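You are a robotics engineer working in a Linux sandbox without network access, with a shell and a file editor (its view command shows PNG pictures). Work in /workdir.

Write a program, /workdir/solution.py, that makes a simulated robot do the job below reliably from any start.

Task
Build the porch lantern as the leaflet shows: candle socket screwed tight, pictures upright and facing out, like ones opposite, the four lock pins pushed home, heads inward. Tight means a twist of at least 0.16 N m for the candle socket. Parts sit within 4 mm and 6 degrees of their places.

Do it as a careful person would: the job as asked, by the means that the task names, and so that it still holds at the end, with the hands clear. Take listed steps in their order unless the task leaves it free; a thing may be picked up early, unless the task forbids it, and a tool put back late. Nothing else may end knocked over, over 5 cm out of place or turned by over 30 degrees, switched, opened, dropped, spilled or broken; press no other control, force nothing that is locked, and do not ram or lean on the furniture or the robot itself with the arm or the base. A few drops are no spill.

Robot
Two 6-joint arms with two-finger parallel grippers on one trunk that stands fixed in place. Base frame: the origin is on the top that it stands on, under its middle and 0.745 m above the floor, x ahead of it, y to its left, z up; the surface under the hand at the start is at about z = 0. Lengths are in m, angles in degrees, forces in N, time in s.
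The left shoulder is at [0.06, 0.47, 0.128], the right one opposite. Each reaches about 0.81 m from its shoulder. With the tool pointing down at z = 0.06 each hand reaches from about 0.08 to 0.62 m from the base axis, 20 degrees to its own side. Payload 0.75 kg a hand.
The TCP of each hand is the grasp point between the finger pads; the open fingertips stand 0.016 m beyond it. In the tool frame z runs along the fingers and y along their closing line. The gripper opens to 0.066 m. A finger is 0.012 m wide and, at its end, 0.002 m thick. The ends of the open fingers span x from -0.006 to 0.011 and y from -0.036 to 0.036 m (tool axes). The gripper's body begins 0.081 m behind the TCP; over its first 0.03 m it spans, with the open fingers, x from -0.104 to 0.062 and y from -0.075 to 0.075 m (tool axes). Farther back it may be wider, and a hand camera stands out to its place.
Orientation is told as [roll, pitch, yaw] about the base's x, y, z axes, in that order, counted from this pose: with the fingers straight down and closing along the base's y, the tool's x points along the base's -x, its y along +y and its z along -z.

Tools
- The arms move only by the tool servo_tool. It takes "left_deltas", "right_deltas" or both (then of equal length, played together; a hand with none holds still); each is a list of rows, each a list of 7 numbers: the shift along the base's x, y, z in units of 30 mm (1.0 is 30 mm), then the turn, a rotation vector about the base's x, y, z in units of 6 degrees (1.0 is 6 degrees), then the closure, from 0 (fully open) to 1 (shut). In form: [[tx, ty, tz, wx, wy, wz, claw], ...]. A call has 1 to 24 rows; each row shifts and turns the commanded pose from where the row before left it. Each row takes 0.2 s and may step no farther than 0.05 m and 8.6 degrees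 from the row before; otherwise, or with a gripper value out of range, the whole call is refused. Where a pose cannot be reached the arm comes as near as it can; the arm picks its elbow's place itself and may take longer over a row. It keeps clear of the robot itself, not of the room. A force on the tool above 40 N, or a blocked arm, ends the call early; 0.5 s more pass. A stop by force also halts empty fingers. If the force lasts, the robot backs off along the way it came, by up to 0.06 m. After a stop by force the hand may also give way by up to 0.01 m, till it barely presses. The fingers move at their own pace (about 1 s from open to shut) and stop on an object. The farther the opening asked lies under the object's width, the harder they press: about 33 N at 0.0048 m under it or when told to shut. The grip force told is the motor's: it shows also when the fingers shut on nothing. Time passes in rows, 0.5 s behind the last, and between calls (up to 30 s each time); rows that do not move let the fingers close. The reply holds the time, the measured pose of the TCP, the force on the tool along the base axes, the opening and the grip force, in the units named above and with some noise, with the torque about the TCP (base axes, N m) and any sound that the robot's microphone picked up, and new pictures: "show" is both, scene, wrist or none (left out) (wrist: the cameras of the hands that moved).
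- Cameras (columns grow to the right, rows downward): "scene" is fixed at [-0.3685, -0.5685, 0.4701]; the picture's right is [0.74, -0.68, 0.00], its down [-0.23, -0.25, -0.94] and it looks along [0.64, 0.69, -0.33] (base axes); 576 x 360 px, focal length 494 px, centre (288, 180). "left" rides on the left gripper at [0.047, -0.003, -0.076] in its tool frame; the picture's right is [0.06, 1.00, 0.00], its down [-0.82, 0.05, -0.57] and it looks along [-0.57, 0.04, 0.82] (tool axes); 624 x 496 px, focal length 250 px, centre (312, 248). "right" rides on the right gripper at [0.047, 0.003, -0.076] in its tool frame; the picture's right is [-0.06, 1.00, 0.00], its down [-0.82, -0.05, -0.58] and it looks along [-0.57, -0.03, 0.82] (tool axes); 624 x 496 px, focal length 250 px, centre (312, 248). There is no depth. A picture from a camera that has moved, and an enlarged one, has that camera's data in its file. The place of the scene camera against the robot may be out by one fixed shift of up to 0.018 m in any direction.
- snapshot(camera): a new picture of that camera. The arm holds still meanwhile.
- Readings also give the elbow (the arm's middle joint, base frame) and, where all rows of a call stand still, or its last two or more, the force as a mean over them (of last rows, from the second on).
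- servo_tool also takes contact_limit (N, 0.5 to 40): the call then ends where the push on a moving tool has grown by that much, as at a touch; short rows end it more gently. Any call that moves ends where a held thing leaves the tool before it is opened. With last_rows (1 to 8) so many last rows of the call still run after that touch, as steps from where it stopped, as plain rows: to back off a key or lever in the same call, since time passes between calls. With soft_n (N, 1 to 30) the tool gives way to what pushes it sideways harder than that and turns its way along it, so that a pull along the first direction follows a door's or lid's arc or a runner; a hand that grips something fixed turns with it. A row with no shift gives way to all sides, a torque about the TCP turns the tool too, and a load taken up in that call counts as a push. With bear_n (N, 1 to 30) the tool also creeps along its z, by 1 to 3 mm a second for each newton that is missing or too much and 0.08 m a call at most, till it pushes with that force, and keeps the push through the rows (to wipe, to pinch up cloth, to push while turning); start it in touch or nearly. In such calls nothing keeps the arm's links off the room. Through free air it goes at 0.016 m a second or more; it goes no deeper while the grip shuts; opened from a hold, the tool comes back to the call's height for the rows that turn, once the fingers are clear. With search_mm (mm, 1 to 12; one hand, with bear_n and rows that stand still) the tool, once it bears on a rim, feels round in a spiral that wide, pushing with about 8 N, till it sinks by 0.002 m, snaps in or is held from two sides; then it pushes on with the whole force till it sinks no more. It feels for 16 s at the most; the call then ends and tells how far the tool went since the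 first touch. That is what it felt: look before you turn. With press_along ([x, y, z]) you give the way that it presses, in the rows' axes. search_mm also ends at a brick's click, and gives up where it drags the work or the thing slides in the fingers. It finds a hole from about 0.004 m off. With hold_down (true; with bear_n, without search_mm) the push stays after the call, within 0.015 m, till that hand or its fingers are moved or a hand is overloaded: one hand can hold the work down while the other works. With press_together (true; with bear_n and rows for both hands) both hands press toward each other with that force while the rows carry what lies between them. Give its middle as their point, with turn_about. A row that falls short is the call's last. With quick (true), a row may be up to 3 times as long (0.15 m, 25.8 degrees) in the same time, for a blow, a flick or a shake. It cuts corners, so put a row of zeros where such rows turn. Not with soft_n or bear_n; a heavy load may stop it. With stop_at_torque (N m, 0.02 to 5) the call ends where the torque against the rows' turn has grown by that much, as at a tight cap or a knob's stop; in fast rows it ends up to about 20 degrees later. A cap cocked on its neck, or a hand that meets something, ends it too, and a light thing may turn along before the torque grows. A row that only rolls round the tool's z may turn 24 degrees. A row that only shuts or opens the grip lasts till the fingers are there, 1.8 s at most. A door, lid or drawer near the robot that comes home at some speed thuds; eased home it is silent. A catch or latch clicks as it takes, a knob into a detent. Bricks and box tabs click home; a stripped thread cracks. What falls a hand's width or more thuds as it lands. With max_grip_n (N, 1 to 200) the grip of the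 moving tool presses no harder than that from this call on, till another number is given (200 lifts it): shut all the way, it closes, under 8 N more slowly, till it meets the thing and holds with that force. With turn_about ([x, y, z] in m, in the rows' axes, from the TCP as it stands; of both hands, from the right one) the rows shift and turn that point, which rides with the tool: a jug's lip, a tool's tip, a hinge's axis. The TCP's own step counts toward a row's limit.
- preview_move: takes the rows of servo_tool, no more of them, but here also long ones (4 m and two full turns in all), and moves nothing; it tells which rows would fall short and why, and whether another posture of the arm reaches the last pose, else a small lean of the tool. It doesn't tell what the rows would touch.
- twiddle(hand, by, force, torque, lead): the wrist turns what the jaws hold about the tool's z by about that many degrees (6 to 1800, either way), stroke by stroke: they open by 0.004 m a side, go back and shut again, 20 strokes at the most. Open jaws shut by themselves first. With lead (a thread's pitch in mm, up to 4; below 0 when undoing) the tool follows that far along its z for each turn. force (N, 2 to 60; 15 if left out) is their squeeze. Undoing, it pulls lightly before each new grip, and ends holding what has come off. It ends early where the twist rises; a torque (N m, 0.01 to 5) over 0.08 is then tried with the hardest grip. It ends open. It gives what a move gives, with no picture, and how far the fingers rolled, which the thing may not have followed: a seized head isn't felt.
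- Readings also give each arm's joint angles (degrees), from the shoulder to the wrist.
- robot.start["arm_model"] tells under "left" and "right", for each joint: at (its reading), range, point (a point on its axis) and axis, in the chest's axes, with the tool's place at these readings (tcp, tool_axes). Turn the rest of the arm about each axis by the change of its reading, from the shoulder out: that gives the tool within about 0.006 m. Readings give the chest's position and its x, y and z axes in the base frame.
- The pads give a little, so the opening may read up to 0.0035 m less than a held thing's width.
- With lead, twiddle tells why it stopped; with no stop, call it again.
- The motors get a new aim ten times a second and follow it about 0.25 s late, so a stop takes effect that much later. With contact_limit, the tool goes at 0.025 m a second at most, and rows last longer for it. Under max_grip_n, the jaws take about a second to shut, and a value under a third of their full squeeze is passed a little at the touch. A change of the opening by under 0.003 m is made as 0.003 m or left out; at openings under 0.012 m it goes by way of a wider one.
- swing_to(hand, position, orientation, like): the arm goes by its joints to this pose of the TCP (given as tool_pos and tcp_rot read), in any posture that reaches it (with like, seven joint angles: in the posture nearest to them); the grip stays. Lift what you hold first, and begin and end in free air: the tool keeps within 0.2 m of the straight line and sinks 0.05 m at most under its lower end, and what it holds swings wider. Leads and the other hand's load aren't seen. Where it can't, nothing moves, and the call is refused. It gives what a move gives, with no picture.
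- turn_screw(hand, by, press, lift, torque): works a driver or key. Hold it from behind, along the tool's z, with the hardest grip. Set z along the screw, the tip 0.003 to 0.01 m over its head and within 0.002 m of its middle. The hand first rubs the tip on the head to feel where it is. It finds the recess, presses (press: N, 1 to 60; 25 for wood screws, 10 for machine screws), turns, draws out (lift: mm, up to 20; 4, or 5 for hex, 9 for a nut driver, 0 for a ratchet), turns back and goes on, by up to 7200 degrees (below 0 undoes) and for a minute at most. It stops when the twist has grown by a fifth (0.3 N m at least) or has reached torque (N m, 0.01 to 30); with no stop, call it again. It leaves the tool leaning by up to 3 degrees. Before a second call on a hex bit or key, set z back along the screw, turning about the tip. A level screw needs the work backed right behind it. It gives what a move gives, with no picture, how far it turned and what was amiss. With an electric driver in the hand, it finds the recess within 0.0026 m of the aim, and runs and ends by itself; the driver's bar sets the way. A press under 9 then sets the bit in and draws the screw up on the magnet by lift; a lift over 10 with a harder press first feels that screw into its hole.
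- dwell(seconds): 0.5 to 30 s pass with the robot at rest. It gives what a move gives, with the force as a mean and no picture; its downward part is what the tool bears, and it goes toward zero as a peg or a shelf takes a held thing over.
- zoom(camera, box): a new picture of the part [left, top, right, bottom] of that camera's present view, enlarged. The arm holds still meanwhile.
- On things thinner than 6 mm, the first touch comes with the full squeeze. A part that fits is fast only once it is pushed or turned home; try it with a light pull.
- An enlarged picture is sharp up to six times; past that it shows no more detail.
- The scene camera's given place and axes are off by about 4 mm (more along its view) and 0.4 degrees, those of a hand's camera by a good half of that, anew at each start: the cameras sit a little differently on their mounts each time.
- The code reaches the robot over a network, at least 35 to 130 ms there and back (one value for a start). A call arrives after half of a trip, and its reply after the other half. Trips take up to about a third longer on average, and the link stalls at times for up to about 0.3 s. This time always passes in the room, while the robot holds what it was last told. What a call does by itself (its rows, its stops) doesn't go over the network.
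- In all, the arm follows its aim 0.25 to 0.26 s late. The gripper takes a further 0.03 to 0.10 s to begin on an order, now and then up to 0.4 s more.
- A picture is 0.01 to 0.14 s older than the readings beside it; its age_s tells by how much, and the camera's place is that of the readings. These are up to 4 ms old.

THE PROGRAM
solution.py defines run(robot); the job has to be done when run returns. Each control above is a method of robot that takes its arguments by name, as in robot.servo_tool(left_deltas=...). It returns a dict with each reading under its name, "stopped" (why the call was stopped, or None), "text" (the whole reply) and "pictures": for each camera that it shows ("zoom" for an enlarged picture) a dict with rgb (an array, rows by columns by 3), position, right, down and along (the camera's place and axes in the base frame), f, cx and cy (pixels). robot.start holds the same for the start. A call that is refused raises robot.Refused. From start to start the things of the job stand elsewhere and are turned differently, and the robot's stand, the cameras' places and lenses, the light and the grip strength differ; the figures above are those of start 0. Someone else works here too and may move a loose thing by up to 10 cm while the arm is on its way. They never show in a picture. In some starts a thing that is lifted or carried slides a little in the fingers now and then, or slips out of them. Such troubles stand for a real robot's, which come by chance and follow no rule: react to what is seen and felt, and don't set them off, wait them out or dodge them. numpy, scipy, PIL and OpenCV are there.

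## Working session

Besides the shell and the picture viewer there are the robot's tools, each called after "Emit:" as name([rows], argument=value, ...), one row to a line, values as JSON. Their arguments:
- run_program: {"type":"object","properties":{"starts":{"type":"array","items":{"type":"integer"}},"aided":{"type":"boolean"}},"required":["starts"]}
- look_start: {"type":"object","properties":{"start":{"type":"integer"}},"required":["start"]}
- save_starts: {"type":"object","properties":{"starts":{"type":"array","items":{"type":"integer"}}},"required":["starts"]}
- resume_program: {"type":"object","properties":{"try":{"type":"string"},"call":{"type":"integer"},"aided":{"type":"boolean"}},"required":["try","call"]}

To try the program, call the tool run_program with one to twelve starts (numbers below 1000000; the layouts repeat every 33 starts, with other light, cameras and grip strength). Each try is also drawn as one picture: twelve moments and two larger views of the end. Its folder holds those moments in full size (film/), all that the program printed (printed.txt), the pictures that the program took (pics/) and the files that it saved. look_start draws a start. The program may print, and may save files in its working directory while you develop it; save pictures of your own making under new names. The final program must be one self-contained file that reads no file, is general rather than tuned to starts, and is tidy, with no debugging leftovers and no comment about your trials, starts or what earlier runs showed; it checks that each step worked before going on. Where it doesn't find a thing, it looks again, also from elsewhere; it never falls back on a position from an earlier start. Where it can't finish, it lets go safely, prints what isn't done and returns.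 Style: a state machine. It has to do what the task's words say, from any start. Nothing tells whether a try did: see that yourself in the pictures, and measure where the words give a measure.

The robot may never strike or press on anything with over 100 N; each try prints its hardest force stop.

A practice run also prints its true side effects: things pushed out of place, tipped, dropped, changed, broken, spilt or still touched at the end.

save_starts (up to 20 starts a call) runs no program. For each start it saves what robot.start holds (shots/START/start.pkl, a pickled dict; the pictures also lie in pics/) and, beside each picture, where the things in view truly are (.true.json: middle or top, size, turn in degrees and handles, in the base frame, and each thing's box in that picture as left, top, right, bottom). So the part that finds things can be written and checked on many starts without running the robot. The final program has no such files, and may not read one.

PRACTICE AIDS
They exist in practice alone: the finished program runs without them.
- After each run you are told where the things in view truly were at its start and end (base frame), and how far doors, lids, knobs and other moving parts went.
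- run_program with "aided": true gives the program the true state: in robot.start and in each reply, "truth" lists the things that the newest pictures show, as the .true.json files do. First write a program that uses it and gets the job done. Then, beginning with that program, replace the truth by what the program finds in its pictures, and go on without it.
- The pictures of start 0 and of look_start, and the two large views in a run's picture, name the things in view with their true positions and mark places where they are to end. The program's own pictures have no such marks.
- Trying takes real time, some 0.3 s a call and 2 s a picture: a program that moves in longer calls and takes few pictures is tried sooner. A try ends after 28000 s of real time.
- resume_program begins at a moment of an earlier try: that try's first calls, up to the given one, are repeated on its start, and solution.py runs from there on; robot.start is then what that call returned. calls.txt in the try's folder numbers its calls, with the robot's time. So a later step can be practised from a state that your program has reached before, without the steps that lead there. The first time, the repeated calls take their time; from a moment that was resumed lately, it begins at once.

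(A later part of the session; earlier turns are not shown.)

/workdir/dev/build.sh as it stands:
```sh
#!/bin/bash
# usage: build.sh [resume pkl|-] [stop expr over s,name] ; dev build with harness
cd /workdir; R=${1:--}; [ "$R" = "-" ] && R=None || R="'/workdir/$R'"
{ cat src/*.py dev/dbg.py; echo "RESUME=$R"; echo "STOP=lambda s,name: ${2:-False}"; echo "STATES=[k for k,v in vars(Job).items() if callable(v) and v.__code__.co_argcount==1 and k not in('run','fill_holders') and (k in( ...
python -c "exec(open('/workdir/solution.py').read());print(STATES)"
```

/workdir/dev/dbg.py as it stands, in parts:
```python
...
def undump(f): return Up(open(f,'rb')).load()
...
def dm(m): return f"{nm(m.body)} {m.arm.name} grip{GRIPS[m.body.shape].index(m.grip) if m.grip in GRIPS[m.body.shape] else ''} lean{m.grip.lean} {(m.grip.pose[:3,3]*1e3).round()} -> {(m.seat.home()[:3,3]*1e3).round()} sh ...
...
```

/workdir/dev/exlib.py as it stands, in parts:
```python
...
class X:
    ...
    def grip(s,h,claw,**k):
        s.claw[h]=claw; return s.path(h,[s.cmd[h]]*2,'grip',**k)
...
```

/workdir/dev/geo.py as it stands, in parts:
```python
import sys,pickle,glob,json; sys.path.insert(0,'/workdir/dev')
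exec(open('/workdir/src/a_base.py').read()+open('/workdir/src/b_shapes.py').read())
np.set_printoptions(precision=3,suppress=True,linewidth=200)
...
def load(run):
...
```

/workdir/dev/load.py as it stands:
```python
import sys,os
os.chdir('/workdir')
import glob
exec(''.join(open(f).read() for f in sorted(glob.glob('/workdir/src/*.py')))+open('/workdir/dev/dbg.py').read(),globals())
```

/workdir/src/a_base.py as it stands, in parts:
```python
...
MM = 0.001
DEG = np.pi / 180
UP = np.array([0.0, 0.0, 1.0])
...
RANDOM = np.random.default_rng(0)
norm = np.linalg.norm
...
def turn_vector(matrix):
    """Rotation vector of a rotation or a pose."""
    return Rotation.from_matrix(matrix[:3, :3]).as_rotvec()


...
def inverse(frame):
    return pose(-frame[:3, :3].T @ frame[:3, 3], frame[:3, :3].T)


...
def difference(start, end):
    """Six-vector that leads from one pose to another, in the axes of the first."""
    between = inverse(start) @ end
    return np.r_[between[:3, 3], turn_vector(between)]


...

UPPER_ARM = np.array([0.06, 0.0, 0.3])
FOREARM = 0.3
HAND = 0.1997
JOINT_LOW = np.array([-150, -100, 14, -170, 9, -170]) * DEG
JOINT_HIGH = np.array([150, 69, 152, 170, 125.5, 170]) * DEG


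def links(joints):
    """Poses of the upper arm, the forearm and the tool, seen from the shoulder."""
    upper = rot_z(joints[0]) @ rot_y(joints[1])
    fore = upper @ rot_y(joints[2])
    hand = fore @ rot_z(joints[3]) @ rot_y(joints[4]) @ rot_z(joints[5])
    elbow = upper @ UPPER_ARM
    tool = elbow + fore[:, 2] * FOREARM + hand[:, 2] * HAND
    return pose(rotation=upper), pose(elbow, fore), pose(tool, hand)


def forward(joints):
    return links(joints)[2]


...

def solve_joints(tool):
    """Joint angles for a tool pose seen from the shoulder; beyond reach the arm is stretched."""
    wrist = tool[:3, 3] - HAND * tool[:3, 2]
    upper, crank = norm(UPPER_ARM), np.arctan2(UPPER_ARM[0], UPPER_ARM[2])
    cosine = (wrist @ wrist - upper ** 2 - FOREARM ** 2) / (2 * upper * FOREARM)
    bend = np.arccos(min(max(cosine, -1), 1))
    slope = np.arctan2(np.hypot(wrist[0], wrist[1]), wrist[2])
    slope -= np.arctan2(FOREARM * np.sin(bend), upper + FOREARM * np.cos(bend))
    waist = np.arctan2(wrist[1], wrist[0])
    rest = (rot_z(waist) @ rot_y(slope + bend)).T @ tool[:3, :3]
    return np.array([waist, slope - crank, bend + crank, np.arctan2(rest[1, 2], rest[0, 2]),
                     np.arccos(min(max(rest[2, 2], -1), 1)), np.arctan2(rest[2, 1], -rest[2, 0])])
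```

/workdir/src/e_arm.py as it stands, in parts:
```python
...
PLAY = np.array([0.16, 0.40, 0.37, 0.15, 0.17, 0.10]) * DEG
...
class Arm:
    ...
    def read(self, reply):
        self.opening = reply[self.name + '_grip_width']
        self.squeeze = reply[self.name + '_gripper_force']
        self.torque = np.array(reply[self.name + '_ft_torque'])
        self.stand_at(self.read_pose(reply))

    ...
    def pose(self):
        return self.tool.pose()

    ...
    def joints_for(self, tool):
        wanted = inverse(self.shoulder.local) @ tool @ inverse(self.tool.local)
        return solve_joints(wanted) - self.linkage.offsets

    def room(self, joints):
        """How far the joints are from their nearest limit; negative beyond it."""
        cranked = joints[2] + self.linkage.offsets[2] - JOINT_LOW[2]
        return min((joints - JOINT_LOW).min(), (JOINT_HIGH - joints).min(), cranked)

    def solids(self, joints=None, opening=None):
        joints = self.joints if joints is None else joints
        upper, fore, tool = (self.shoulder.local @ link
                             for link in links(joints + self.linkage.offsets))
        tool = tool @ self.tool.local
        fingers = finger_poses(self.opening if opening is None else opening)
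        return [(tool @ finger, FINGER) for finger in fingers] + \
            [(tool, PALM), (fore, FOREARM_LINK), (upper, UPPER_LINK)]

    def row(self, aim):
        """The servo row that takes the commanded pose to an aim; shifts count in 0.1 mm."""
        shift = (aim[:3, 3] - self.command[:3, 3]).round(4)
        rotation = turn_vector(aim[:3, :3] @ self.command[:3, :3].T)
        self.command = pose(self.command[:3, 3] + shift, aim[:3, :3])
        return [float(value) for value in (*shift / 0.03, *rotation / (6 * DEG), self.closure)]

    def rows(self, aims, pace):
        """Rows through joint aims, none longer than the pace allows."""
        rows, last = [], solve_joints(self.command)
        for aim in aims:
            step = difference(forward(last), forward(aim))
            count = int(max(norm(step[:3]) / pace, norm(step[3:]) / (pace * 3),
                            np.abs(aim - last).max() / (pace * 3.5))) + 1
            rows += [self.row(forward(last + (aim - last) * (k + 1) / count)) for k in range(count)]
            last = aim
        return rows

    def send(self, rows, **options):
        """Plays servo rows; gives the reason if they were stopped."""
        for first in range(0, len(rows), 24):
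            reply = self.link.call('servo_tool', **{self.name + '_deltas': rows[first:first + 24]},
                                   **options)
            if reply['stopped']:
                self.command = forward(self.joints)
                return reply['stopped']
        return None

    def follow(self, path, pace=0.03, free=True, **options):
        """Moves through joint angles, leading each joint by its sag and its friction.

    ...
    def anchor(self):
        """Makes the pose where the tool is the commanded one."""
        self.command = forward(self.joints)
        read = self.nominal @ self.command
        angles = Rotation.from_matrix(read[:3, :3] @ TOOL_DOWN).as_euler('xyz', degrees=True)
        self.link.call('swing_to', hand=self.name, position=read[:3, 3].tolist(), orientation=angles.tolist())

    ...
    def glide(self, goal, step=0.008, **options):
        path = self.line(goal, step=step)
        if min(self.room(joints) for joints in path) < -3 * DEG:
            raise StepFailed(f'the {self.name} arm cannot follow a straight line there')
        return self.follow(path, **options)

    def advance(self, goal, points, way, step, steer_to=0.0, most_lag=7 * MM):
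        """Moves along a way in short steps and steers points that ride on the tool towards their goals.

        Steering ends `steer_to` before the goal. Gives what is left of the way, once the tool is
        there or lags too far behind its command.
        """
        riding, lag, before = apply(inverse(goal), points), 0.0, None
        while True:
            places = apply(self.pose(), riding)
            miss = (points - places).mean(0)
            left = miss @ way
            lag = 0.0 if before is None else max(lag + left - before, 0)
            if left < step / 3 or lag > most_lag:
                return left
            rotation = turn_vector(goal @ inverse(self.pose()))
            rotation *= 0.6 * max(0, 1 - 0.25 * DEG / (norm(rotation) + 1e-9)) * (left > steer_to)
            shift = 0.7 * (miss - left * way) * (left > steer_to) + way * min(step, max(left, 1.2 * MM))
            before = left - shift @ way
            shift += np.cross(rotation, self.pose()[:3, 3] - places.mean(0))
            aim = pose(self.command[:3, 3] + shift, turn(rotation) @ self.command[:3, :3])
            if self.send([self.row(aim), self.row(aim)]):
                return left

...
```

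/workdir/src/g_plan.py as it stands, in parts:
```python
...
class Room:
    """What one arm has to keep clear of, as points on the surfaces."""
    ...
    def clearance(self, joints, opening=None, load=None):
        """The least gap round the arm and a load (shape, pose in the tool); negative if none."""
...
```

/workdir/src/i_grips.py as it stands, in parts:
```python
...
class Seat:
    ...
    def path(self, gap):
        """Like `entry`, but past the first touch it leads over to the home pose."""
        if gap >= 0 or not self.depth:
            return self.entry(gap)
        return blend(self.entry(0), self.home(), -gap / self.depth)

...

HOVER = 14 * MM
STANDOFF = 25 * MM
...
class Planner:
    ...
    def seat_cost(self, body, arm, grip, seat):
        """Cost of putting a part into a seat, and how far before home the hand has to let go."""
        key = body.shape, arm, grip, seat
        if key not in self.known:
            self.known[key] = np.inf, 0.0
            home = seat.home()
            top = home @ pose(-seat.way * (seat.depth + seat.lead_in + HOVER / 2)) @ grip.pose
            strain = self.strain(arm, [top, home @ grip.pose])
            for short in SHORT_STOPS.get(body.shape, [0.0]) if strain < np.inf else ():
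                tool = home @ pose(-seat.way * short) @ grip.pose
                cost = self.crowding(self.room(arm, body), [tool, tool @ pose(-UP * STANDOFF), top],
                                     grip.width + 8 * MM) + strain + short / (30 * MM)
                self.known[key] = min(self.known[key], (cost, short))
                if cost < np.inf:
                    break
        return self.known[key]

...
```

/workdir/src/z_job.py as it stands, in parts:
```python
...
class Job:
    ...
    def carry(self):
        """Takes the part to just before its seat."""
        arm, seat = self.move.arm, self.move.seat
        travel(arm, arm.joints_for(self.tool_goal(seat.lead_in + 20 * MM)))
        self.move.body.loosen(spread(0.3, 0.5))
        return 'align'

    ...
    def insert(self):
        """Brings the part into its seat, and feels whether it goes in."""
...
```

```bash
cd /workdir && python - <<'E'
import re
def sub(f,a,b,n=1):
    s=open(f).read(); assert s.count(a)>=1,(f,a); open(f,'w').write(s.replace(a,b) if n==0 else s.replace(a,b,n))
open('dev/ed.py','w').write('''def sub(f,a,b):
    f='/workdir/'+(f if '/' in f else 'src/'+f);s=open(f).read(); assert s.count(a)==1,(f,s.count(a),a); open(f,'w').write(s.replace(a,b))
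def between(f,a,b,new):
    f='/workdir/'+(f if '/' in f else 'src/'+f);s=open(f).read(); assert s.count(a)==1,(f,s.count(a),a); i=s.index(a);j=s.index(b,i+1) if b else len(s); open(f,'w').write(s[:i]+new+s[j:])
''')
E
python - <<'E'
import sys;sys.path.insert(0,'/workdir/dev')
from ed import *
between('a_base.py','UPPER_ARM = ','def links','''UPPER_ARM = np.array([0.06, 0.0, 0.3])
UPPER, CRANK = norm(UPPER_ARM), np.arctan2(UPPER_ARM[0], UPPER_ARM[2])
FOREARM = 0.3
HAND = 0.1997
STRETCH = 0.601
JOINT_LOW = np.array([-150, -100, 14, -168, 9, -168]) * DEG
JOINT_HIGH = np.array([150, 68, 152, 168, 125, 168]) * DEG
JOINT_STOPS = np.array([[-172, -103, 13, -174, 3, -174], [172, 69.8, 156, 174, 125.8, 174]]) * DEG


''')
between('a_base.py','def solve_joints',None,'''def solve_joints(tools):
    """Joint angles for tool poses seen from the shoulder; beyond reach the arm is stretched."""
    x, y, z = np.moveaxis(tools[..., :3, 3] - HAND * tools[..., :3, 2], -1, 0)
    cosine = (x * x + y * y + z * z - UPPER ** 2 - FOREARM ** 2) / (2 * UPPER * FOREARM)
    bend, waist = np.arccos(np.minimum(cosine, 1)), np.arctan2(y, x)
    slope = np.arctan2(np.hypot(x, y), z) - np.arctan2(FOREARM * np.sin(bend), UPPER + FOREARM * np.cos(bend))
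    first, second, third = np.moveaxis(tools[..., :3, :3], (-2, -1), (0, 1))
    ahead, left = np.cos(waist) * first + np.sin(waist) * second, np.cos(waist) * second - np.sin(waist) * first
    c, s = np.cos(slope + bend), np.sin(slope + bend)
    down, outward = c * ahead - s * third, s * ahead + c * third
    return np.stack([waist, slope - CRANK, bend + CRANK, np.arctan2(left[2], down[2]),
                     np.arctan2(np.hypot(left[2], down[2]), outward[2]), np.arctan2(outward[1], -outward[0])], -1)


''')
between('e_arm.py','    def room(self','    def solids','''    def room(self, joints):
        """How far the joints are from their nearest limit; negative beyond it."""
        bend = np.maximum(joints[..., 2] + min(self.linkage.offsets[2], 0) - CRANK, 0)
        wrist = np.sqrt(UPPER ** 2 + FOREARM ** 2 + 2 * UPPER * FOREARM * np.cos(bend))
        return np.minimum(np.minimum(joints - JOINT_LOW, JOINT_HIGH - joints).min(-1), (STRETCH - wrist) / 0.1)

''')
sub('e_arm.py','''shifts count in 0.1 mm."""
''','''shifts count in 0.1 mm."""
        joints = solve_joints(aim)
        if ((joints < JOINT_STOPS[0]) | (joints > JOINT_STOPS[1])).any():
            aim = forward(np.clip(joints, *JOINT_STOPS))
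''')
sub('e_arm.py','''        for aim in aims:
            step = difference(forward(last), forward(aim))''','''        for aim in np.clip(aims, *JOINT_STOPS):
            step = difference(forward(last), forward(aim))''')
sub('e_arm.py','''                return reply['stopped']
''','''                return reply['stopped']
            if 'out of reach' in reply['text']:
                self.anchor()
                return 'out of reach'
''')
sub('e_arm.py','''        """Makes the pose where the tool is the commanded one."""
        self.command = forward(self.joints)
''','''        """Sets the commanded pose anew, to the one that keeps the tool where it is."""
        self.command = forward(np.clip(self.joints - self.sag, *JOINT_STOPS))
''')
sub('e_arm.py','''            shift = 0.7 * (miss - left * way) * (left > steer_to) + way * min(step, max(left, 1.2 * MM))
''','''            aside = miss - left * way
            shift = aside * min(0.7, 5 * MM / (norm(aside) + 1e-9)) * (left > steer_to)
            shift += way * min(step, max(left, 1.2 * MM))
''')
sub('e_arm.py','< -3 * DEG:','< -2.5 * DEG:')
sub('i_grips.py','seat.depth + seat.lead_in + HOVER / 2','seat.depth + seat.lead_in + HOVER')
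sub('z_job.py','seat.lead_in + 20 * MM','seat.lead_in + HOVER')
sub('i_grips.py','HOVER = 14 * MM','HOVER = 16 * MM')
E
python - <<'E'
exec(open('/workdir/dev/load.py').read())
for _ in range(2000):
    q=RANDOM.uniform(JOINT_LOW,JOINT_HIGH);q[1]=abs(q[1])*.3;q[2]=min(q[2],2)
    assert np.abs(solve_joints(forward(q))-q).max()<1e-6,q
T=np.array([forward(q)]*6).reshape(2,3,4,4);print(solve_joints(T).shape)
t=time.time()
for _ in range(2000): solve_joints(T[0,0])
print((time.time()-t)/2000)
E
dev/build.sh runs/028_start3/s0179_choose.pkl "name=='study_panels'"
```

```text
(2, 3, 6)
3.915369510650635e-05
['recover', 'calibrate', 'survey', 'choose', 'study_posts', 'study_panels', 'approach', 'grasp', 'carry', 'align', 'insert', 'screw', 'regrip', 'release', 'verify']
```

Emit:
resume_program(try="028_start3", call=179)

```text
start 3: the program ran to its end; ended at 667 s after 252 calls; force stops 0; side effects: none; picture: runs/030_start3/film.png
truly, at the start (base frame, m): lantern base middle [0.454, 0.06, 0.021], turned -40.0 degrees; battery candle middle [0.17, -0.096, 0.037], turned 78.0 degrees; grooved post middle [0.419, 0.368, 0.105], turned -86.0 degrees; lock pin middle [0.253, 0.249, 0.008], turned 77.0 degrees; grooved post middle [0.484, 0.373, 0.105], turned 4.0 degrees; lock pin middle [0.3, 0.126, 0.008], turned -146.0 degrees; grooved post middle [0.424, 0.303, 0.105], turned -86.0 degrees; lock pin middle [0.231, 0.339, 0.008], turned 157.0 degrees; grooved post middle [0.488, 0.308, 0.105], turned 4.0 degrees; maple panel middle [0.354, -0.145, 0.078], turned -108.0 degrees; pine panel middle [0.389, -0.156, 0.078], turned -108.0 degrees; maple panel middle [0.48, -0.185, 0.078], turned -108.0 degrees; pine panel middle [0.431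, -0.169, 0.078], turned -108.0 degrees; lantern frame middle [0.407, 0.531, 0.022], turned 137.0 degrees; candle socket middle [0.261, -0.015, 0.015], turned -4.0 degrees; panel holder middle [0.413, -0.164, 0.013], turned -108.0 degrees
truly, at the end (base frame, m): lantern base middle [0.453, 0.06, 0.021], turned -38.0 degrees; battery candle middle [0.453, 0.06, 0.087], turned 39.0 degrees; grooved post middle [0.443, 0.145, 0.108], turned -127.0 degrees; lock pin middle [0.253, 0.249, 0.008], turned 77.0 degrees; grooved post middle [0.463, -0.024, 0.108], turned 53.0 degrees; lock pin middle [0.3, 0.126, 0.008], turned -146.0 degrees; grooved post middle [0.369, 0.05, 0.108], turned -38.0 degrees; lock pin middle [0.231, 0.339, 0.008], turned 157.0 degrees; grooved post middle [0.486, 0.309, 0.105], turned 5.0 degrees; maple panel middle [0.354, -0.145, 0.078], turned -108.0 degrees; pine panel middle [0.389, -0.156, 0.078], turned -108.0 degrees; maple panel middle [0.48, -0.185, 0.078], turned -108.0 degrees; pine panel middle [0.431, -0.169, 0.078], turned -108.0 degrees; lantern frame middle [0.407, 0.531, 0.022], turned 137.0 degrees; candle socket middle [0.453, 0.06, 0.049], turned 60.0 degrees; panel holder middle [0.413, -0.164, 0.013], turned -108.0 degrees
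insert: the candle did not go in
insert: the candle did not go in
approach: no free way for the left arm
approach: no free way for the left arm
approach: no free way for the left arm
approach: no free way for the left arm
approach: no free way for the left arm
approach: no free way for the left arm
approach: no free way for the left arm
approach: no free way for the left arm
approach: no free way for the left arm
approach: no free way for the left arm
[431 666s] END None real 621 cpu 40
```

```bash
cd /workdir && grep -E " adv |doubt|SEATED|FAILED|PLAN|STOP|\['| grip |==" runs/030_start3/log.txt | cut -c1-330 | head -90
```

```text
[179 p50 0s] == choose real 220 cpu 1
[179 p50 0s] SEATED socket [ 0.1  0.1  0.5 -0.2  0.1  0. ] base [456.  62.] 52.3
[179 p50 0s] PLAN 1.2 candle left grip144 lean8 [ 1. -1. 51.] -> [456.  62.  49.] short0
[179 p50 0s] == approach real 224 cpu 5
[180 p50 350s]  grip l 48.0 -> 47.0 0.0 shift [ 0.5  1.  -0. ]
[185 p52 356s] == grasp real 236 cpu 6
[191 p52 363s]  adv l left 11.3 (lat|left|F) 1.3|21.3|-1 0.1|18.8|-2 0.9|18.0|-0 0.4|14.6|-1 0.4|13.2|-1 1.0|11.3|1 rot [-0.4 -0.2  0.1] w 47.0
[192 p52 364s]  grip l 0.0 -> 32.8 27.9 shift [ 0.1  0.4 -2.7]
[196 p53 368s]  adv l left -0.4 (lat|left|F) 2.4|15.9|4 1.9|10.2|5 1.1|-0.4|5 rot [-0.1 -0.1 -0.1] w 32.8
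[197 p54 368s] == carry real 248 cpu 6
[199 p54 375s] == align real 257 cpu 6
[200 p55 375s]  doubt 0.23 miss [[4.6, -2.5, 17.2]] inhand [ 0.2 -0.4 -9.   0.2 -0.   0.1]
[201 p56 375s]  doubt 0.23 miss [[4.6, -2.5, 16.8]] inhand [ 0.2 -0.4 -9.3  0.2 -0.   0.1]
[201 p56 375s]  doubt 0.23 miss [[4.6, -2.5, 16.8]] inhand [ 0.2 -0.4 -9.3  0.2 -0.   0.1]
[201 p56 375s]  doubt 0.23 miss [[4.6, -2.5, 16.8]] inhand [ 0.2 -0.4 -9.3  0.2 -0.   0.1]
[201 p56 375s] == insert real 260 cpu 7
[203 p56 378s]  adv l left 1.2 (lat|left|F) 2.0|2.7|1 1.0|1.2|4 rot [-0.4  0.2  0.5] w 32.8
[204 p57 378s]  doubt 0.18 miss [[0.8, -0.1, 11.5]] inhand [ 0.2 -0.4 -9.3  0.2 -0.   0.1]
[211 p57 385s]  adv l left 11.3 (lat|left|F) 1.3|15.0|3 0.7|14.6|4 1.1|14.9|4 1.0|15.0|3 0.4|11.7|-1 1.1|11.8|3 0.9|11.3|-1 rot [-0.5 -0.4 -0.1] w 32.8
[211 p57 385s]  doubt 0.25 miss [[0.4, -0.8, 5.3]] inhand [ 0.2 -0.4 -9.3  0.2 -0.   0.1]
[212 p57 387s] FAILED insert the candle did not go in
[212 p57 387s] == recover real 276 cpu 7
[212 p57 387s] == align real 276 cpu 7
[213 p58 387s]  doubt 0.24 miss [[-0.2, -1.6, 13.9]] inhand [ 0.2 -0.4 -9.   0.1 -0.1  0.2]
[214 p59 387s]  doubt 0.23 miss [[-0.2, -1.6, 13.7]] inhand [ 0.2 -0.4 -9.2  0.1 -0.   0.2]
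[214 p59 387s]  doubt 0.23 miss [[-0.2, -1.6, 13.7]] inhand [ 0.2 -0.4 -9.2  0.1 -0.   0.2]
[214 p59 387s]  doubt 0.23 miss [[-0.2, -1.6, 13.7]] inhand [ 0.2 -0.4 -9.2  0.1 -0.   0.2]
[214 p59 387s] == insert real 279 cpu 8
[216 p59 390s]  adv l left 3.1 (lat|left|F) 0.7|4.0|1 0.6|3.1|-2 rot [-0.5 -0.3  0.5] w 32.8
[217 p60 390s]  doubt 0.18 miss [[0.2, -1.5, 13.3]] inhand [ 0.2 -0.4 -9.2  0.1 -0.   0.2]
[230 p60 403s]  adv l left 4.1 (lat|left|F) 1.0|18.3|1 2.3|17.5|-3 1.3|14.4|-6 1.1|14.4|0 1.1|11.1|-3 0.2|9.2|-3 2.8|6.7|5 1.2|4.9|8 1.3|4.7|9 1.4|4.6|10 1.3|4.6|5 0.9|4.5|0 1.4|4.1|2 rot [-0.2 -0.2  0.3] w 32.8
[230 p60 403s]  doubt 0.30 miss [[0.3, 1.4, -1.9]] inhand [ 0.2 -0.4 -9.2  0.1 -0.   0.2]
[231 p60 405s] FAILED insert the candle did not go in
[231 p60 405s] == recover real 304 cpu 8
[231 p60 405s] == align real 304 cpu 8
[232 p61 405s]  doubt 0.23 miss [[-0.1, -5.8, 13.8]] inhand [ 3.2 -2.5 -8.9 -2.3 -3.8 -1. ]
[233 p62 405s]  doubt 0.23 miss [[-0.0, -5.8, 13.7]] inhand [ 3.3 -2.5 -9.  -2.3 -3.9 -0.9]
[233 p62 405s]  doubt 0.23 miss [[-0.0, -5.8, 13.7]] inhand [ 3.3 -2.5 -9.  -2.3 -3.9 -0.9]
[233 p62 405s]  doubt 0.23 miss [[-0.0, -5.8, 13.7]] inhand [ 3.3 -2.5 -9.  -2.3 -3.9 -0.9]
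[233 p62 405s] == insert real 307 cpu 9
[234 p62 407s]  adv l left 7.9 (lat|left|F) 2.8|7.9|-7 rot [-3.1 -0.8 -0.5] w 32.8
[235 p63 407s]  doubt 0.18 miss [[0.4, -3.5, 18.2]] inhand [ 3.3 -2.6 -9.  -2.3 -3.8 -1. ]
[246 p63 418s]  adv l left 0.4 (lat|left|F) 0.1|20.9|-6 1.0|20.5|-6 0.7|20.4|1 1.4|16.8|-2 0.6|14.8|-6 0.3|14.7|0 0.2|11.8|-5 1.3|7.2|4 0.2|0.9|4 0.3|0.8|4 0.6|0.4|5 rot [0.3 0.4 0.1] w 32.8
[246 p63 418s]  doubt 0.33 miss [[0.3, -0.6, -5.6]] inhand [ 3.3 -2.6 -9.  -2.3 -3.8 -1. ]
[249 p63 421s]  adv l left 5.8 (lat|left|F) 0.3|6.1|6 0.2|5.9|7 0.4|5.8|7 rot [-0.2  0.   0.1] w 32.8
[249 p63 421s] == release real 327 cpu 9
[251 p63 423s]  grip l 42.0 -> 41.8 0.1 shift [-0.2 -1.1  0.3]
[252 p63 425s] == verify real 331 cpu 9
[254 p65 425s] == choose real 334 cpu 10
[254 p65 425s] SEATED candle [-0.2 -0.3  0.5  0.  -0.1  0.6] base [455.9  62.2] 52.3
[254 p65 425s] == study_posts real 334 cpu 10
[263 p68 450s] == choose real 358 cpu 13
[263 p68 450s] SEATED candle [-0.2 -0.4  0.4 -0.1 -0.   0.6] base [455.9  62.3] 52.3
[263 p68 450s] PLAN 0.9 post3 left grip68 lean0 [ -2.   0. 136.] -> [445. 146.  34.] short0
[263 p68 450s] == approach real 359 cpu 14
[264 p68 453s]  grip l 36.0 -> 35.8 0.2 shift [ 0.6 -0.7 -0.8]
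[268 p70 460s] == grasp real 369 cpu 15
[277 p70 469s]  adv l left 5.9 (lat|left|F) 0.8|27.3|5 0.6|24.3|3 0.5|20.3|3 1.0|17.1|3 0.5|15.3|3 0.4|11.9|3 0.5|9.5|4 0.6|7.5|0 0.4|5.9|4 rot [-0.1 -0.6  0.3] w 35.8
[278 p70 470s]  grip l 0.0 -> 21.2 28.3 shift [ 0.4 -0.3 -1. ]
[290 p71 482s]  adv l left -1.3 (lat|left|F) 1.4|37.4|5 2.7|34.2|6 1.4|28.6|5 0.6|23.9|6 0.5|23.7|6 0.3|19.4|8 1.0|14.4|6 2.2|9.1|7 1.1|3.2|6 0.5|1.7|7 0.5|-1.3|7 rot [-0.1  0.  -0. ] w 21.2
[291 p72 482s] == carry real 397 cpu 16
[294 p72 491s] == align real 407 cpu 16
[295 p73 491s]  doubt 0.27 miss [[-0.8, 1.4, 19.0]] inhand [ 0.3  0.3 -5.2 -0.1  0.1  0.2]
[296 p74 491s]  doubt 0.23 miss [[-0.5, 1.5, 19.2]] inhand [ 0.2  0.3 -5.  -0.1  0.1  0.3]
[296 p74 491s]  doubt 0.23 miss [[-0.5, 1.5, 19.2]] inhand [ 0.2  0.3 -5.  -0.1  0.1  0.3]
[296 p74 491s]  doubt 0.23 miss [[-0.5, 1.5, 19.2]] inhand [ 0.2  0.3 -5.  -0.1  0.1  0.3]
[296 p74 491s] == insert real 410 cpu 17
[298 p74 494s]  adv l left -0.8 (lat|left|F) 1.6|2.8|7 1.1|-0.8|7 rot [0.5 0.5 0.2] w 21.2
[299 p75 494s]  doubt 0.20 miss [[-0.2, 1.0, 9.3]] inhand [ 0.2  0.3 -5.  -0.1  0.1  0.3]
[308 p75 503s]  adv l left 0.6 (lat|left|F) 0.8|14.0|7 0.8|11.7|6 0.5|10.6|7 1.2|10.7|6 0.3|7.5|6 0.8|6.1|6 0.9|4.0|6 0.4|1.6|6 0.1|0.6|7 rot [0.  0.1 0.1] w 21.2
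[308 p75 503s]  doubt 0.35 miss [[-0.1, -0.1, -5.4]] inhand [ 0.2  0.3 -5.  -0.1  0.1  0.3]
[313 p75 508s]  adv l left 4.9 (lat|left|F) 0.3|16.6|5 0.3|11.7|5 0.8|7.7|5 0.8|5.0|7 1.7|4.9|10 rot [-0.5 -0.5  0.3] w 21.2
[313 p75 508s] == release real 433 cpu 17
[315 p75 511s]  grip l 30.0 -> 30.2 0.1 shift [0.  0.  0.5]
[316 p75 514s] == verify real 439 cpu 17
[318 p77 514s] == choose real 441 cpu 18
[318 p77 514s] SEATED post3 [-0.2  0.1  0.2  0.1 -0.1  0.9] base [455.8  62.6] 52.3
[318 p77 514s] PLAN 0.9 post0 left grip2 lean8 [  1.   0. 136.] -> [372.  52.  34.] short0
[318 p77 514s] == approach real 442 cpu 19
[319 p77 516s]  grip l 36.0 -> 36.2 0.1 shift [ 0.8 -0.4 -0. ]
[325 p79 527s] == grasp real 455 cpu 20
[335 p79 537s]  adv l left -0.3 (lat|left|F) 1.4|27.6|1 2.3|22.7|-2 1.6|20.5|4 1.3|17.5|5 0.9|14.1|4 0.5|11.4|5 1.0|7.9|4 0.6|5.3|4 0.4|1.7|4 0.7|-0.3|5 rot [ 0.2 -0.1 -0. ] w 36.2
[336 p79 539s]  grip l 0.0 -> 21.1 28.0 shift [-0.3  0.1 -1.5]
[347 p80 549s]  adv l left -1.6 (lat|left|F) 3.1|38.1|5 2.7|33.0|5 0.7|26.3|5 0.6|23.9|5 0.9|21.8|6 1.5|18.6|7 1.3|16.2|7 0.7|10.6|6 0.8|5.9|6 1.1|-1.6|5 rot [-0.1 -0.1  0. ] w 21.1
[348 p81 549s] == carry real 482 cpu 20
[350 p81 558s] == align real 492 cpu 21
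[351 p82 558s]  doubt 0.24 miss [[-1.5, -3.6, 17.0]] inhand [ 0.3  1.2  1.8  0.7 -0.3  0.6]
[352 p83 558s]  doubt 0.23 miss [[-1.6, -3.6, 17.4]] inhand [ 0.3  1.1  2.   0.7 -0.3  0.4]
[352 p83 558s]  doubt 0.23 miss [[-1.6, -3.6, 17.4]] inhand [ 0.3  1.1  2.   0.7 -0.3  0.4]
[352 p83 558s]  doubt 0.23 miss [[-1.6, -3.6, 17.4]] inhand [ 0.3  1.1  2.   0.7 -0.3  0.4]
```

```bash
cd /workdir && grep -E " adv |doubt|SEATED|FAILED|PLAN|STOP|\['| mv " runs/030_start3/log.txt | awk -F'[[ ]' '$2>=352' | uniq | cut -c1-300 | grep -v doubt | head -36; python - <<'E'
exec(open('/workdir/dev/load.py').read())
job,_,_=undump('runs/030_start3/end.pkl');m=job.move;a=m.arm;print(dm(m))
r=Room(a);print(a.joints/DEG,r.clearance(a.joints),a.room(a.joints)/DEG)
for back in(.07,.025,0):
    q=a.joints_for(m.body.pose()@m.grip.pose@pose(-UP*back));print(q/DEG,r.clearance(q),a.room(q)/DEG)
E
```

```text
[354 p83 560s]  adv l left -6.6 (lat|left|F) 2.8|2.5|5 1.3|-6.6|5 rot [0.8 0.  0. ] w 21.1
[357 p84 562s]  adv l left 0.5 (lat|left|F) 1.0|6.0|6 0.5|0.5|4 rot [ 0.6  0.1 -0. ] w 21.1
[362 p84 567s]  adv l left 5.2 (lat|left|F) 0.7|16.9|4 0.5|12.7|5 0.9|7.4|3 0.5|5.2|6 1.2|5.2|8 rot [-0.2 -0.4 -0. ] w 21.1
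[363 p84 568s]  mv l 1 C at [372.6  50.2 168.5] miss [-0.7 -0.8  0.2] [ 0.3 -0.4  0.5] F [-0.7, -0.1, 0.7] Mz -0.02 w 21.1 eq [-0.4, 0.1, -0.1, 0.6, 0.1, -0.8] sag [-0.1, 0.6, -1.2, 0.6, 1.2, -1.2]
[365 p84 572s]  mv l 7  at [369.   50.7 191. ] miss [-0.9 -1.9 -2.3] [ 0.6 -0.3  0.5] F [-1.3, 2.7, -6.2] Mz -0.05 w 30.1 eq [-0.5, 0.6, -0.5, 0.7, 0.3, -0.9] sag [-0.4, 0.9, -1.2, 0.6, 1.2, -1.2]
[367 p86 572s] SEATED post0 [-0.2 -0.1  0.3 -0.   0.   0.5] base [455.9  62.3] 52.3
[367 p86 572s] PLAN 2.1 post2 left grip110 lean32 [  0.   3. 136.] -> [467. -22.  34.] short0
[370 p86 583s]  mv l 36  at [483.8 416.5 226.2] miss [3.7 0.6 0.1] [-1.5  0.2  1.8] F [7.7, 1.4, 3.3] Mz -0.16 w 36.2 eq [0.6, 0.3, 0.1, -1.5, -0.6, -0.9] sag [-0.1, 1.0, -1.2, 0.3, 0.9, -1.2]
[372 p87 585s]  mv l 4  at [479.9 390.8 188.5] miss [-1.9 -1.6  0.3] [-1.3  1.   1.5] F [12.3, 1.3, 2.0] Mz -0.1 w 36.2 eq [0.3, -0.2, 0.7, -1.2, -0.0, -1.2] sag [0.1, 0.9, -0.9, -0.0, 0.9, -1.2]
[381 p88 593s]  adv l left 1.1 (lat|left|F) 0.5|23.5|3 1.2|21.8|3 1.3|18.5|0 1.5|15.6|3 0.7|12.7|4 1.0|9.2|5 0.6|6.0|4 0.1|1.1|2 rot [ 0.2 -0.3  0.1] w 36.2
[393 p89 605s]  adv l left 1.2 (lat|left|F) 1.6|37.2|4 1.6|33.1|4 0.6|26.9|4 0.4|26.7|5 0.3|24.4|6 0.3|21.9|7 0.8|17.6|6 1.4|12.1|6 1.8|7.4|7 2.1|1.2|7 rot [-0.2  0.3 -0.4] w 21.1
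[397 p90 618s]  mv l 28  at [463.9 -24.9 212.6] miss [-0.2 -3.2  5.1] [-0.  -1.   0.4] F [-5.9, 8.3, -1.8] Mz 0.04 w 21.1 eq [-0.6, 0.7, -2.0, 1.2, 0.8, -0.7] sag [-0.2, 1.2, -1.2, 0.3, 1.2, -1.2]
[398 p90 619s]  mv l 1  at [467.1 -22.3 210.6] miss [ 3.  -0.7  3.1] [-0.1 -0.9  0.7] F [10.1, -15.0, 5.4] Mz 0.04 w 21.1 eq [-0.1, 0.6, -1.4, 1.0, 0.3, -0.7] sag [-0.3, 1.2, -1.2, 0.6, 1.2, -1.2]
[401 p92 621s]  adv l left -3.9 (lat|left|F) 0.9|-3.9|7 rot [0.5 0.1 0.9] w 21.1
[411 p93 630s]  adv l left -1.6 (lat|left|F) 0.2|10.2|5 0.1|8.5|5 0.6|7.1|5 0.5|5.8|6 0.6|4.3|5 0.8|1.8|4 0.4|0.8|5 0.4|0.9|5 0.6|-1.6|4 rot [-0.2 -0.  -0.1] w 21.1
[416 p93 635s]  adv l left 4.6 (lat|left|F) 0.6|13.8|4 0.5|8.8|4 0.6|6.0|1 0.6|4.6|6 1.4|4.6|7 rot [-0.9 -0.5  0.3] w 21.1
[417 p93 636s]  mv l 1 C at [464.4 -18.3 170.3] miss [-0.   0.1  0.8] [-0.1  0.1  0.3] F [-9.1, 11.3, -6.7] Mz -0.11 w 21.1 eq [-0.0, 0.0, -0.2, 0.1, 0.2, -0.4] sag [-0.3, 1.2, -1.2, 0.6, 1.2, -1.2]
[419 p93 640s]  mv l 7  at [457.1 -11.3 191. ] miss [ 2.2 -0.9 -3.5] [0.1 0.1 0.6] F [12.2, -17.3, 2.0] Mz -0.09 w 30.1 eq [0.0, 0.7, -0.7, 0.4, 0.2, -0.7] sag [-0.3, 1.2, -1.2, 0.8, 1.2, -1.2]
[421 p95 640s] SEATED post2 [ 0.  -0.1  0.2  0.   0.   0.7] base [455.5  62.3] 52.3
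[421 p95 640s] PLAN 2.7 post1 left grip75 lean24 [  2.  -0. 115.] -> [540.  73.  34.] short0
[422 p95 642s] FAILED approach no free way for the left arm
[422 p95 642s] PLAN 2.7 post1 left grip75 lean24 [  2.  -0. 115.] -> [540.  73.  34.] short0
[423 p95 645s] FAILED approach no free way for the left arm
[423 p95 645s] PLAN 2.7 post1 left grip75 lean24 [  2.  -0. 115.] -> [540.  73.  34.] short0
[424 p95 647s] FAILED approach no free way for the left arm
[424 p95 647s] PLAN 2.7 post1 left grip75 lean24 [  2.  -0. 115.] -> [540.  73.  34.] short0
[425 p95 650s] FAILED approach no free way for the left arm
[425 p95 650s] PLAN 2.7 post1 left grip75 lean24 [  2.  -0. 115.] -> [540.  73.  34.] short0
[426 p95 653s] FAILED approach no free way for the left arm
[426 p95 653s] PLAN 2.7 post1 left grip75 lean24 [  2.  -0. 115.] -> [540.  73.  34.] short0
[427 p95 656s] FAILED approach no free way for the left arm
[427 p95 656s] PLAN 2.7 post1 left grip75 lean24 [  2.  -0. 115.] -> [540.  73.  34.] short0
[428 p95 658s] FAILED approach no free way for the left arm
[428 p95 658s] PLAN 2.7 post1 left grip75 lean24 [  2.  -0. 115.] -> [540.  73.  34.] short0
[429 p95 661s] FAILED approach no free way for the left arm
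[429 p95 661s] PLAN 2.7 post1 left grip75 lean24 [  2.  -0. 115.] -> [540.  73.  34.] short0
post1 left grip75 lean24 [  2.  -0. 115.] -> [540.  73.  34.] short0
[-54.79  34.08  52.48  12.91  62.01 -23.49] 0.005670399139731433 18.930188132788842
[-16.69  53.18  11.69 -10.22 137.13 150.51] -1.0 -12.12711630570688
[-17.34  42.59  38.97  -8.02 120.6  153.66] 0.007013833883792723 4.395978010726108
[-17.72  38.69  50.42  -7.56 113.1  154.6 ] 0.007015232372758912 11.901602153149595
```

```bash
cd /workdir && python - <<'E'
exec(open('/workdir/dev/load.py').read())
for f in ('028','030'):
  M=np.loadtxt(f'runs/{f}_start3/moves.txt')
  for r in M:
    q0,q,aim,lead=r[3:].reshape(4,6)
    if not lead.any() or r[2]<4: continue
    e=q-aim+PLAY*lead;T,A=forward(q+PLAY*lead),forward(aim)
    print(f,int(r[0]),int(r[1]),(q/DEG).round().astype(int),(e/DEG).round(1),((T-A)[:3,3]*1e3).round(1),(turn_vector(T@inverse(A))/DEG).round(1))
E
```

```text
028 1 0 [-69  38  59   2  84 -69] [-0.5  1.1  0.3 -0.1 -0.3  0.1] [ -5.3  -1.2 -11.6] [ 1.   0.5 -0.6]
028 1 0 [-68  39  65   2  77 -69] [-0.2  0.5  1.1  0.1 -0.3 -0.6] [ -3.2   4.  -10.3] [1.2 0.4 0.4]
028 1 1 [-47  51  35   2  95 -99] [ 0.   0.5  1.6  0.2 -0.8  0.1] [ -0.9   2.4 -13.1] [ 1.1  0.8 -0.1]
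028 1 0 [-47  52  33   2  96 158] [-0.3  0.8  0.5  0.2 -0.1  0.1] [ -2.6  -0.2 -10.9] [ 1.   0.8 -0.3]
028 1 0 [-47  52  32   2  96 158] [-0.2  0.6  0.8  0.3 -0.5 -0.1] [ -1.6   0.1 -10.7] [ 1.   0.5 -0.1]
028 1 0 [-47  52  33   2  96 157] [-0.2  0.8  0.7  0.3 -0.2  0. ] [ -2.1   0.6 -11.1] [ 1.1  0.7 -0.2]
028 1 0 [-47  52  31   1  97  27] [ 0.1 -0.  -0.1 -0.   0.  -1.8] [0.5 0.4 0.4] [-0.1 -0.   1.9]
028 1 0 [-74  54  33   0  96 136] [  5.9   0.5   0.8  -1.6   1.5 -22.6] [50.1 20.4 -8.9] [ 2.   1.8 28.4]
028 1 0 [-73  53  42   1  83 -10] [  6.8   1.1   8.5  -0.   -9.4 131.6] [ 67.5  13.4 -55.9] [   4.2   -5.4 -124.9]
028 1 0 [-70  60  25   1  93 175] [10.6  8.8 -8.3 -0.2  1.  17.2] [106.7  14.9 -46. ] [ 1.8  0.1 -6.6]
028 1 0 [-70  61  24   1  94 175] [ 10.1   2.4  12.7   0.2 -13.7  17.9] [104.9  12.  -89.3] [ 1.8 -0.3 -8. ]
030 1 0 [-83  48  35   9  93 -56] [-0.8  2.1 -2.7  1.6  2.6 -1.5] [-3.1  0.6 -5.8] [ 1.9 -1.2  1.2]
030 1 0 [-82  48  43   9  85 -56] [-0.4  1.9 -3.3  1.4  2.8 -1.6] [ 0.9 -0.6 -1. ] [ 1.4 -1.1  1.6]
030 1 1 [-45  42  43  -2  87  20] [ 0.1  1.5 -1.   0.7  0.2 -1.9] [ 4.   0.3 -9.4] [0.9 0.3 2. ]
030 1 0 [-46  46  34   0  95  18] [-0.2  0.8 -1.2  0.4  0.5 -1.7] [ 0.9 -1.2 -1.4] [ 0.3 -0.1  1.6]
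030 1 0 [ 13  26  56 -50 118  94] [ 0.3  0.6 -1.1 -1.8  0.5 -3.8] [ 2.  -0.7  4.3] [-0.9  2.3  2. ]
030 1 0 [-39 -26 112  30  61 -32] [-0.8  0.8 -1.6  1.   1.3 -2.2] [ 1.9 -2.7  6.5] [-0.6 -0.4  1.4]
030 1 0 [-48  26  63  52 115 -93] [-0.3  1.6 -2.6  1.8  2.4  0.6] [ 0.2 -2.5  5.1] [ 1.8 -0.5  1.2]
030 1 0 [ -16    4   83    2   95 -113] [-0.5  2.4 -3.8  0.8  4.  -2.1] [ 2.8 -1.2  4.2] [1.5 2.3 1.7]
030 1 0 [ -17    4   92    2   86 -113] [-0.7  2.2 -3.4  1.3  3.9 -2.6] [ 2.6 -0.4  3.7] [2.  2.1 1.9]
030 1 1 [-41  35  40   2 106 -94] [-0.7  3.9 -7.2  1.4  5.5 -1.9] [ 1.8 -3.   2.4] [2.4 0.7 1.7]
030 1 0 [-41  35  41   2 106 -96] [-0.7  3.9 -7.3  1.4  5.7 -1.6] [ 1.1 -3.2  3.3] [2.4 0.8 1.2]
030 1 0 [-19   4  83  -8  89  63] [ 0.7  0.6 -1.2 -1.   1.  -1.2] [1.9 0.4 2.8] [-0.8  0.9  1.6]
030 1 0 [-21   4  91  -7  81  63] [ 0.3 -0.1 -1.1 -0.7  1.1 -1.3] [ 0.4 -0.3  6.9] [-0.7  0.3  1.5]
030 1 1 [-56  30  51   4  92 -19] [-0.5  1.  -2.4  1.   1.8 -2. ] [-0.1 -1.8  4. ] [ 0.6 -0.4  1.7]
030 1 0 [-56  29  56   5  87 -20] [-0.6  1.2 -1.7  1.5  1.5 -2.1] [ 0.3 -1.3 -1.3] [ 1.4 -0.5  1.7]
030 1 0 [  7  11  83 -32  88  90] [ 0.2  1.2 -1.1 -0.9  0.6 -2.1] [ 4.2 -0.6 -1.1] [-1.1  1.6  1.8]
030 1 0 [  3  11  90 -32  80  91] [ 0.2  0.8 -0.5 -0.9  0.9 -2.4] [ 0.2 -1.6 -1.6] [-1.2  2.3  2. ]
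030 1 1 [-55  42  35  13  72 -21] [-0.5  1.7 -2.9  1.2  1.7 -1.9] [ 0.4 -3.  -0.7] [ 0.1 -0.1  1.7]
030 1 0 [-54  35  52  12  62 -23] [-0.3  2.  -1.9  1.   1.4 -1.9] [ 2.2 -2.4 -9.8] [0.9 0.6 1.6]
```

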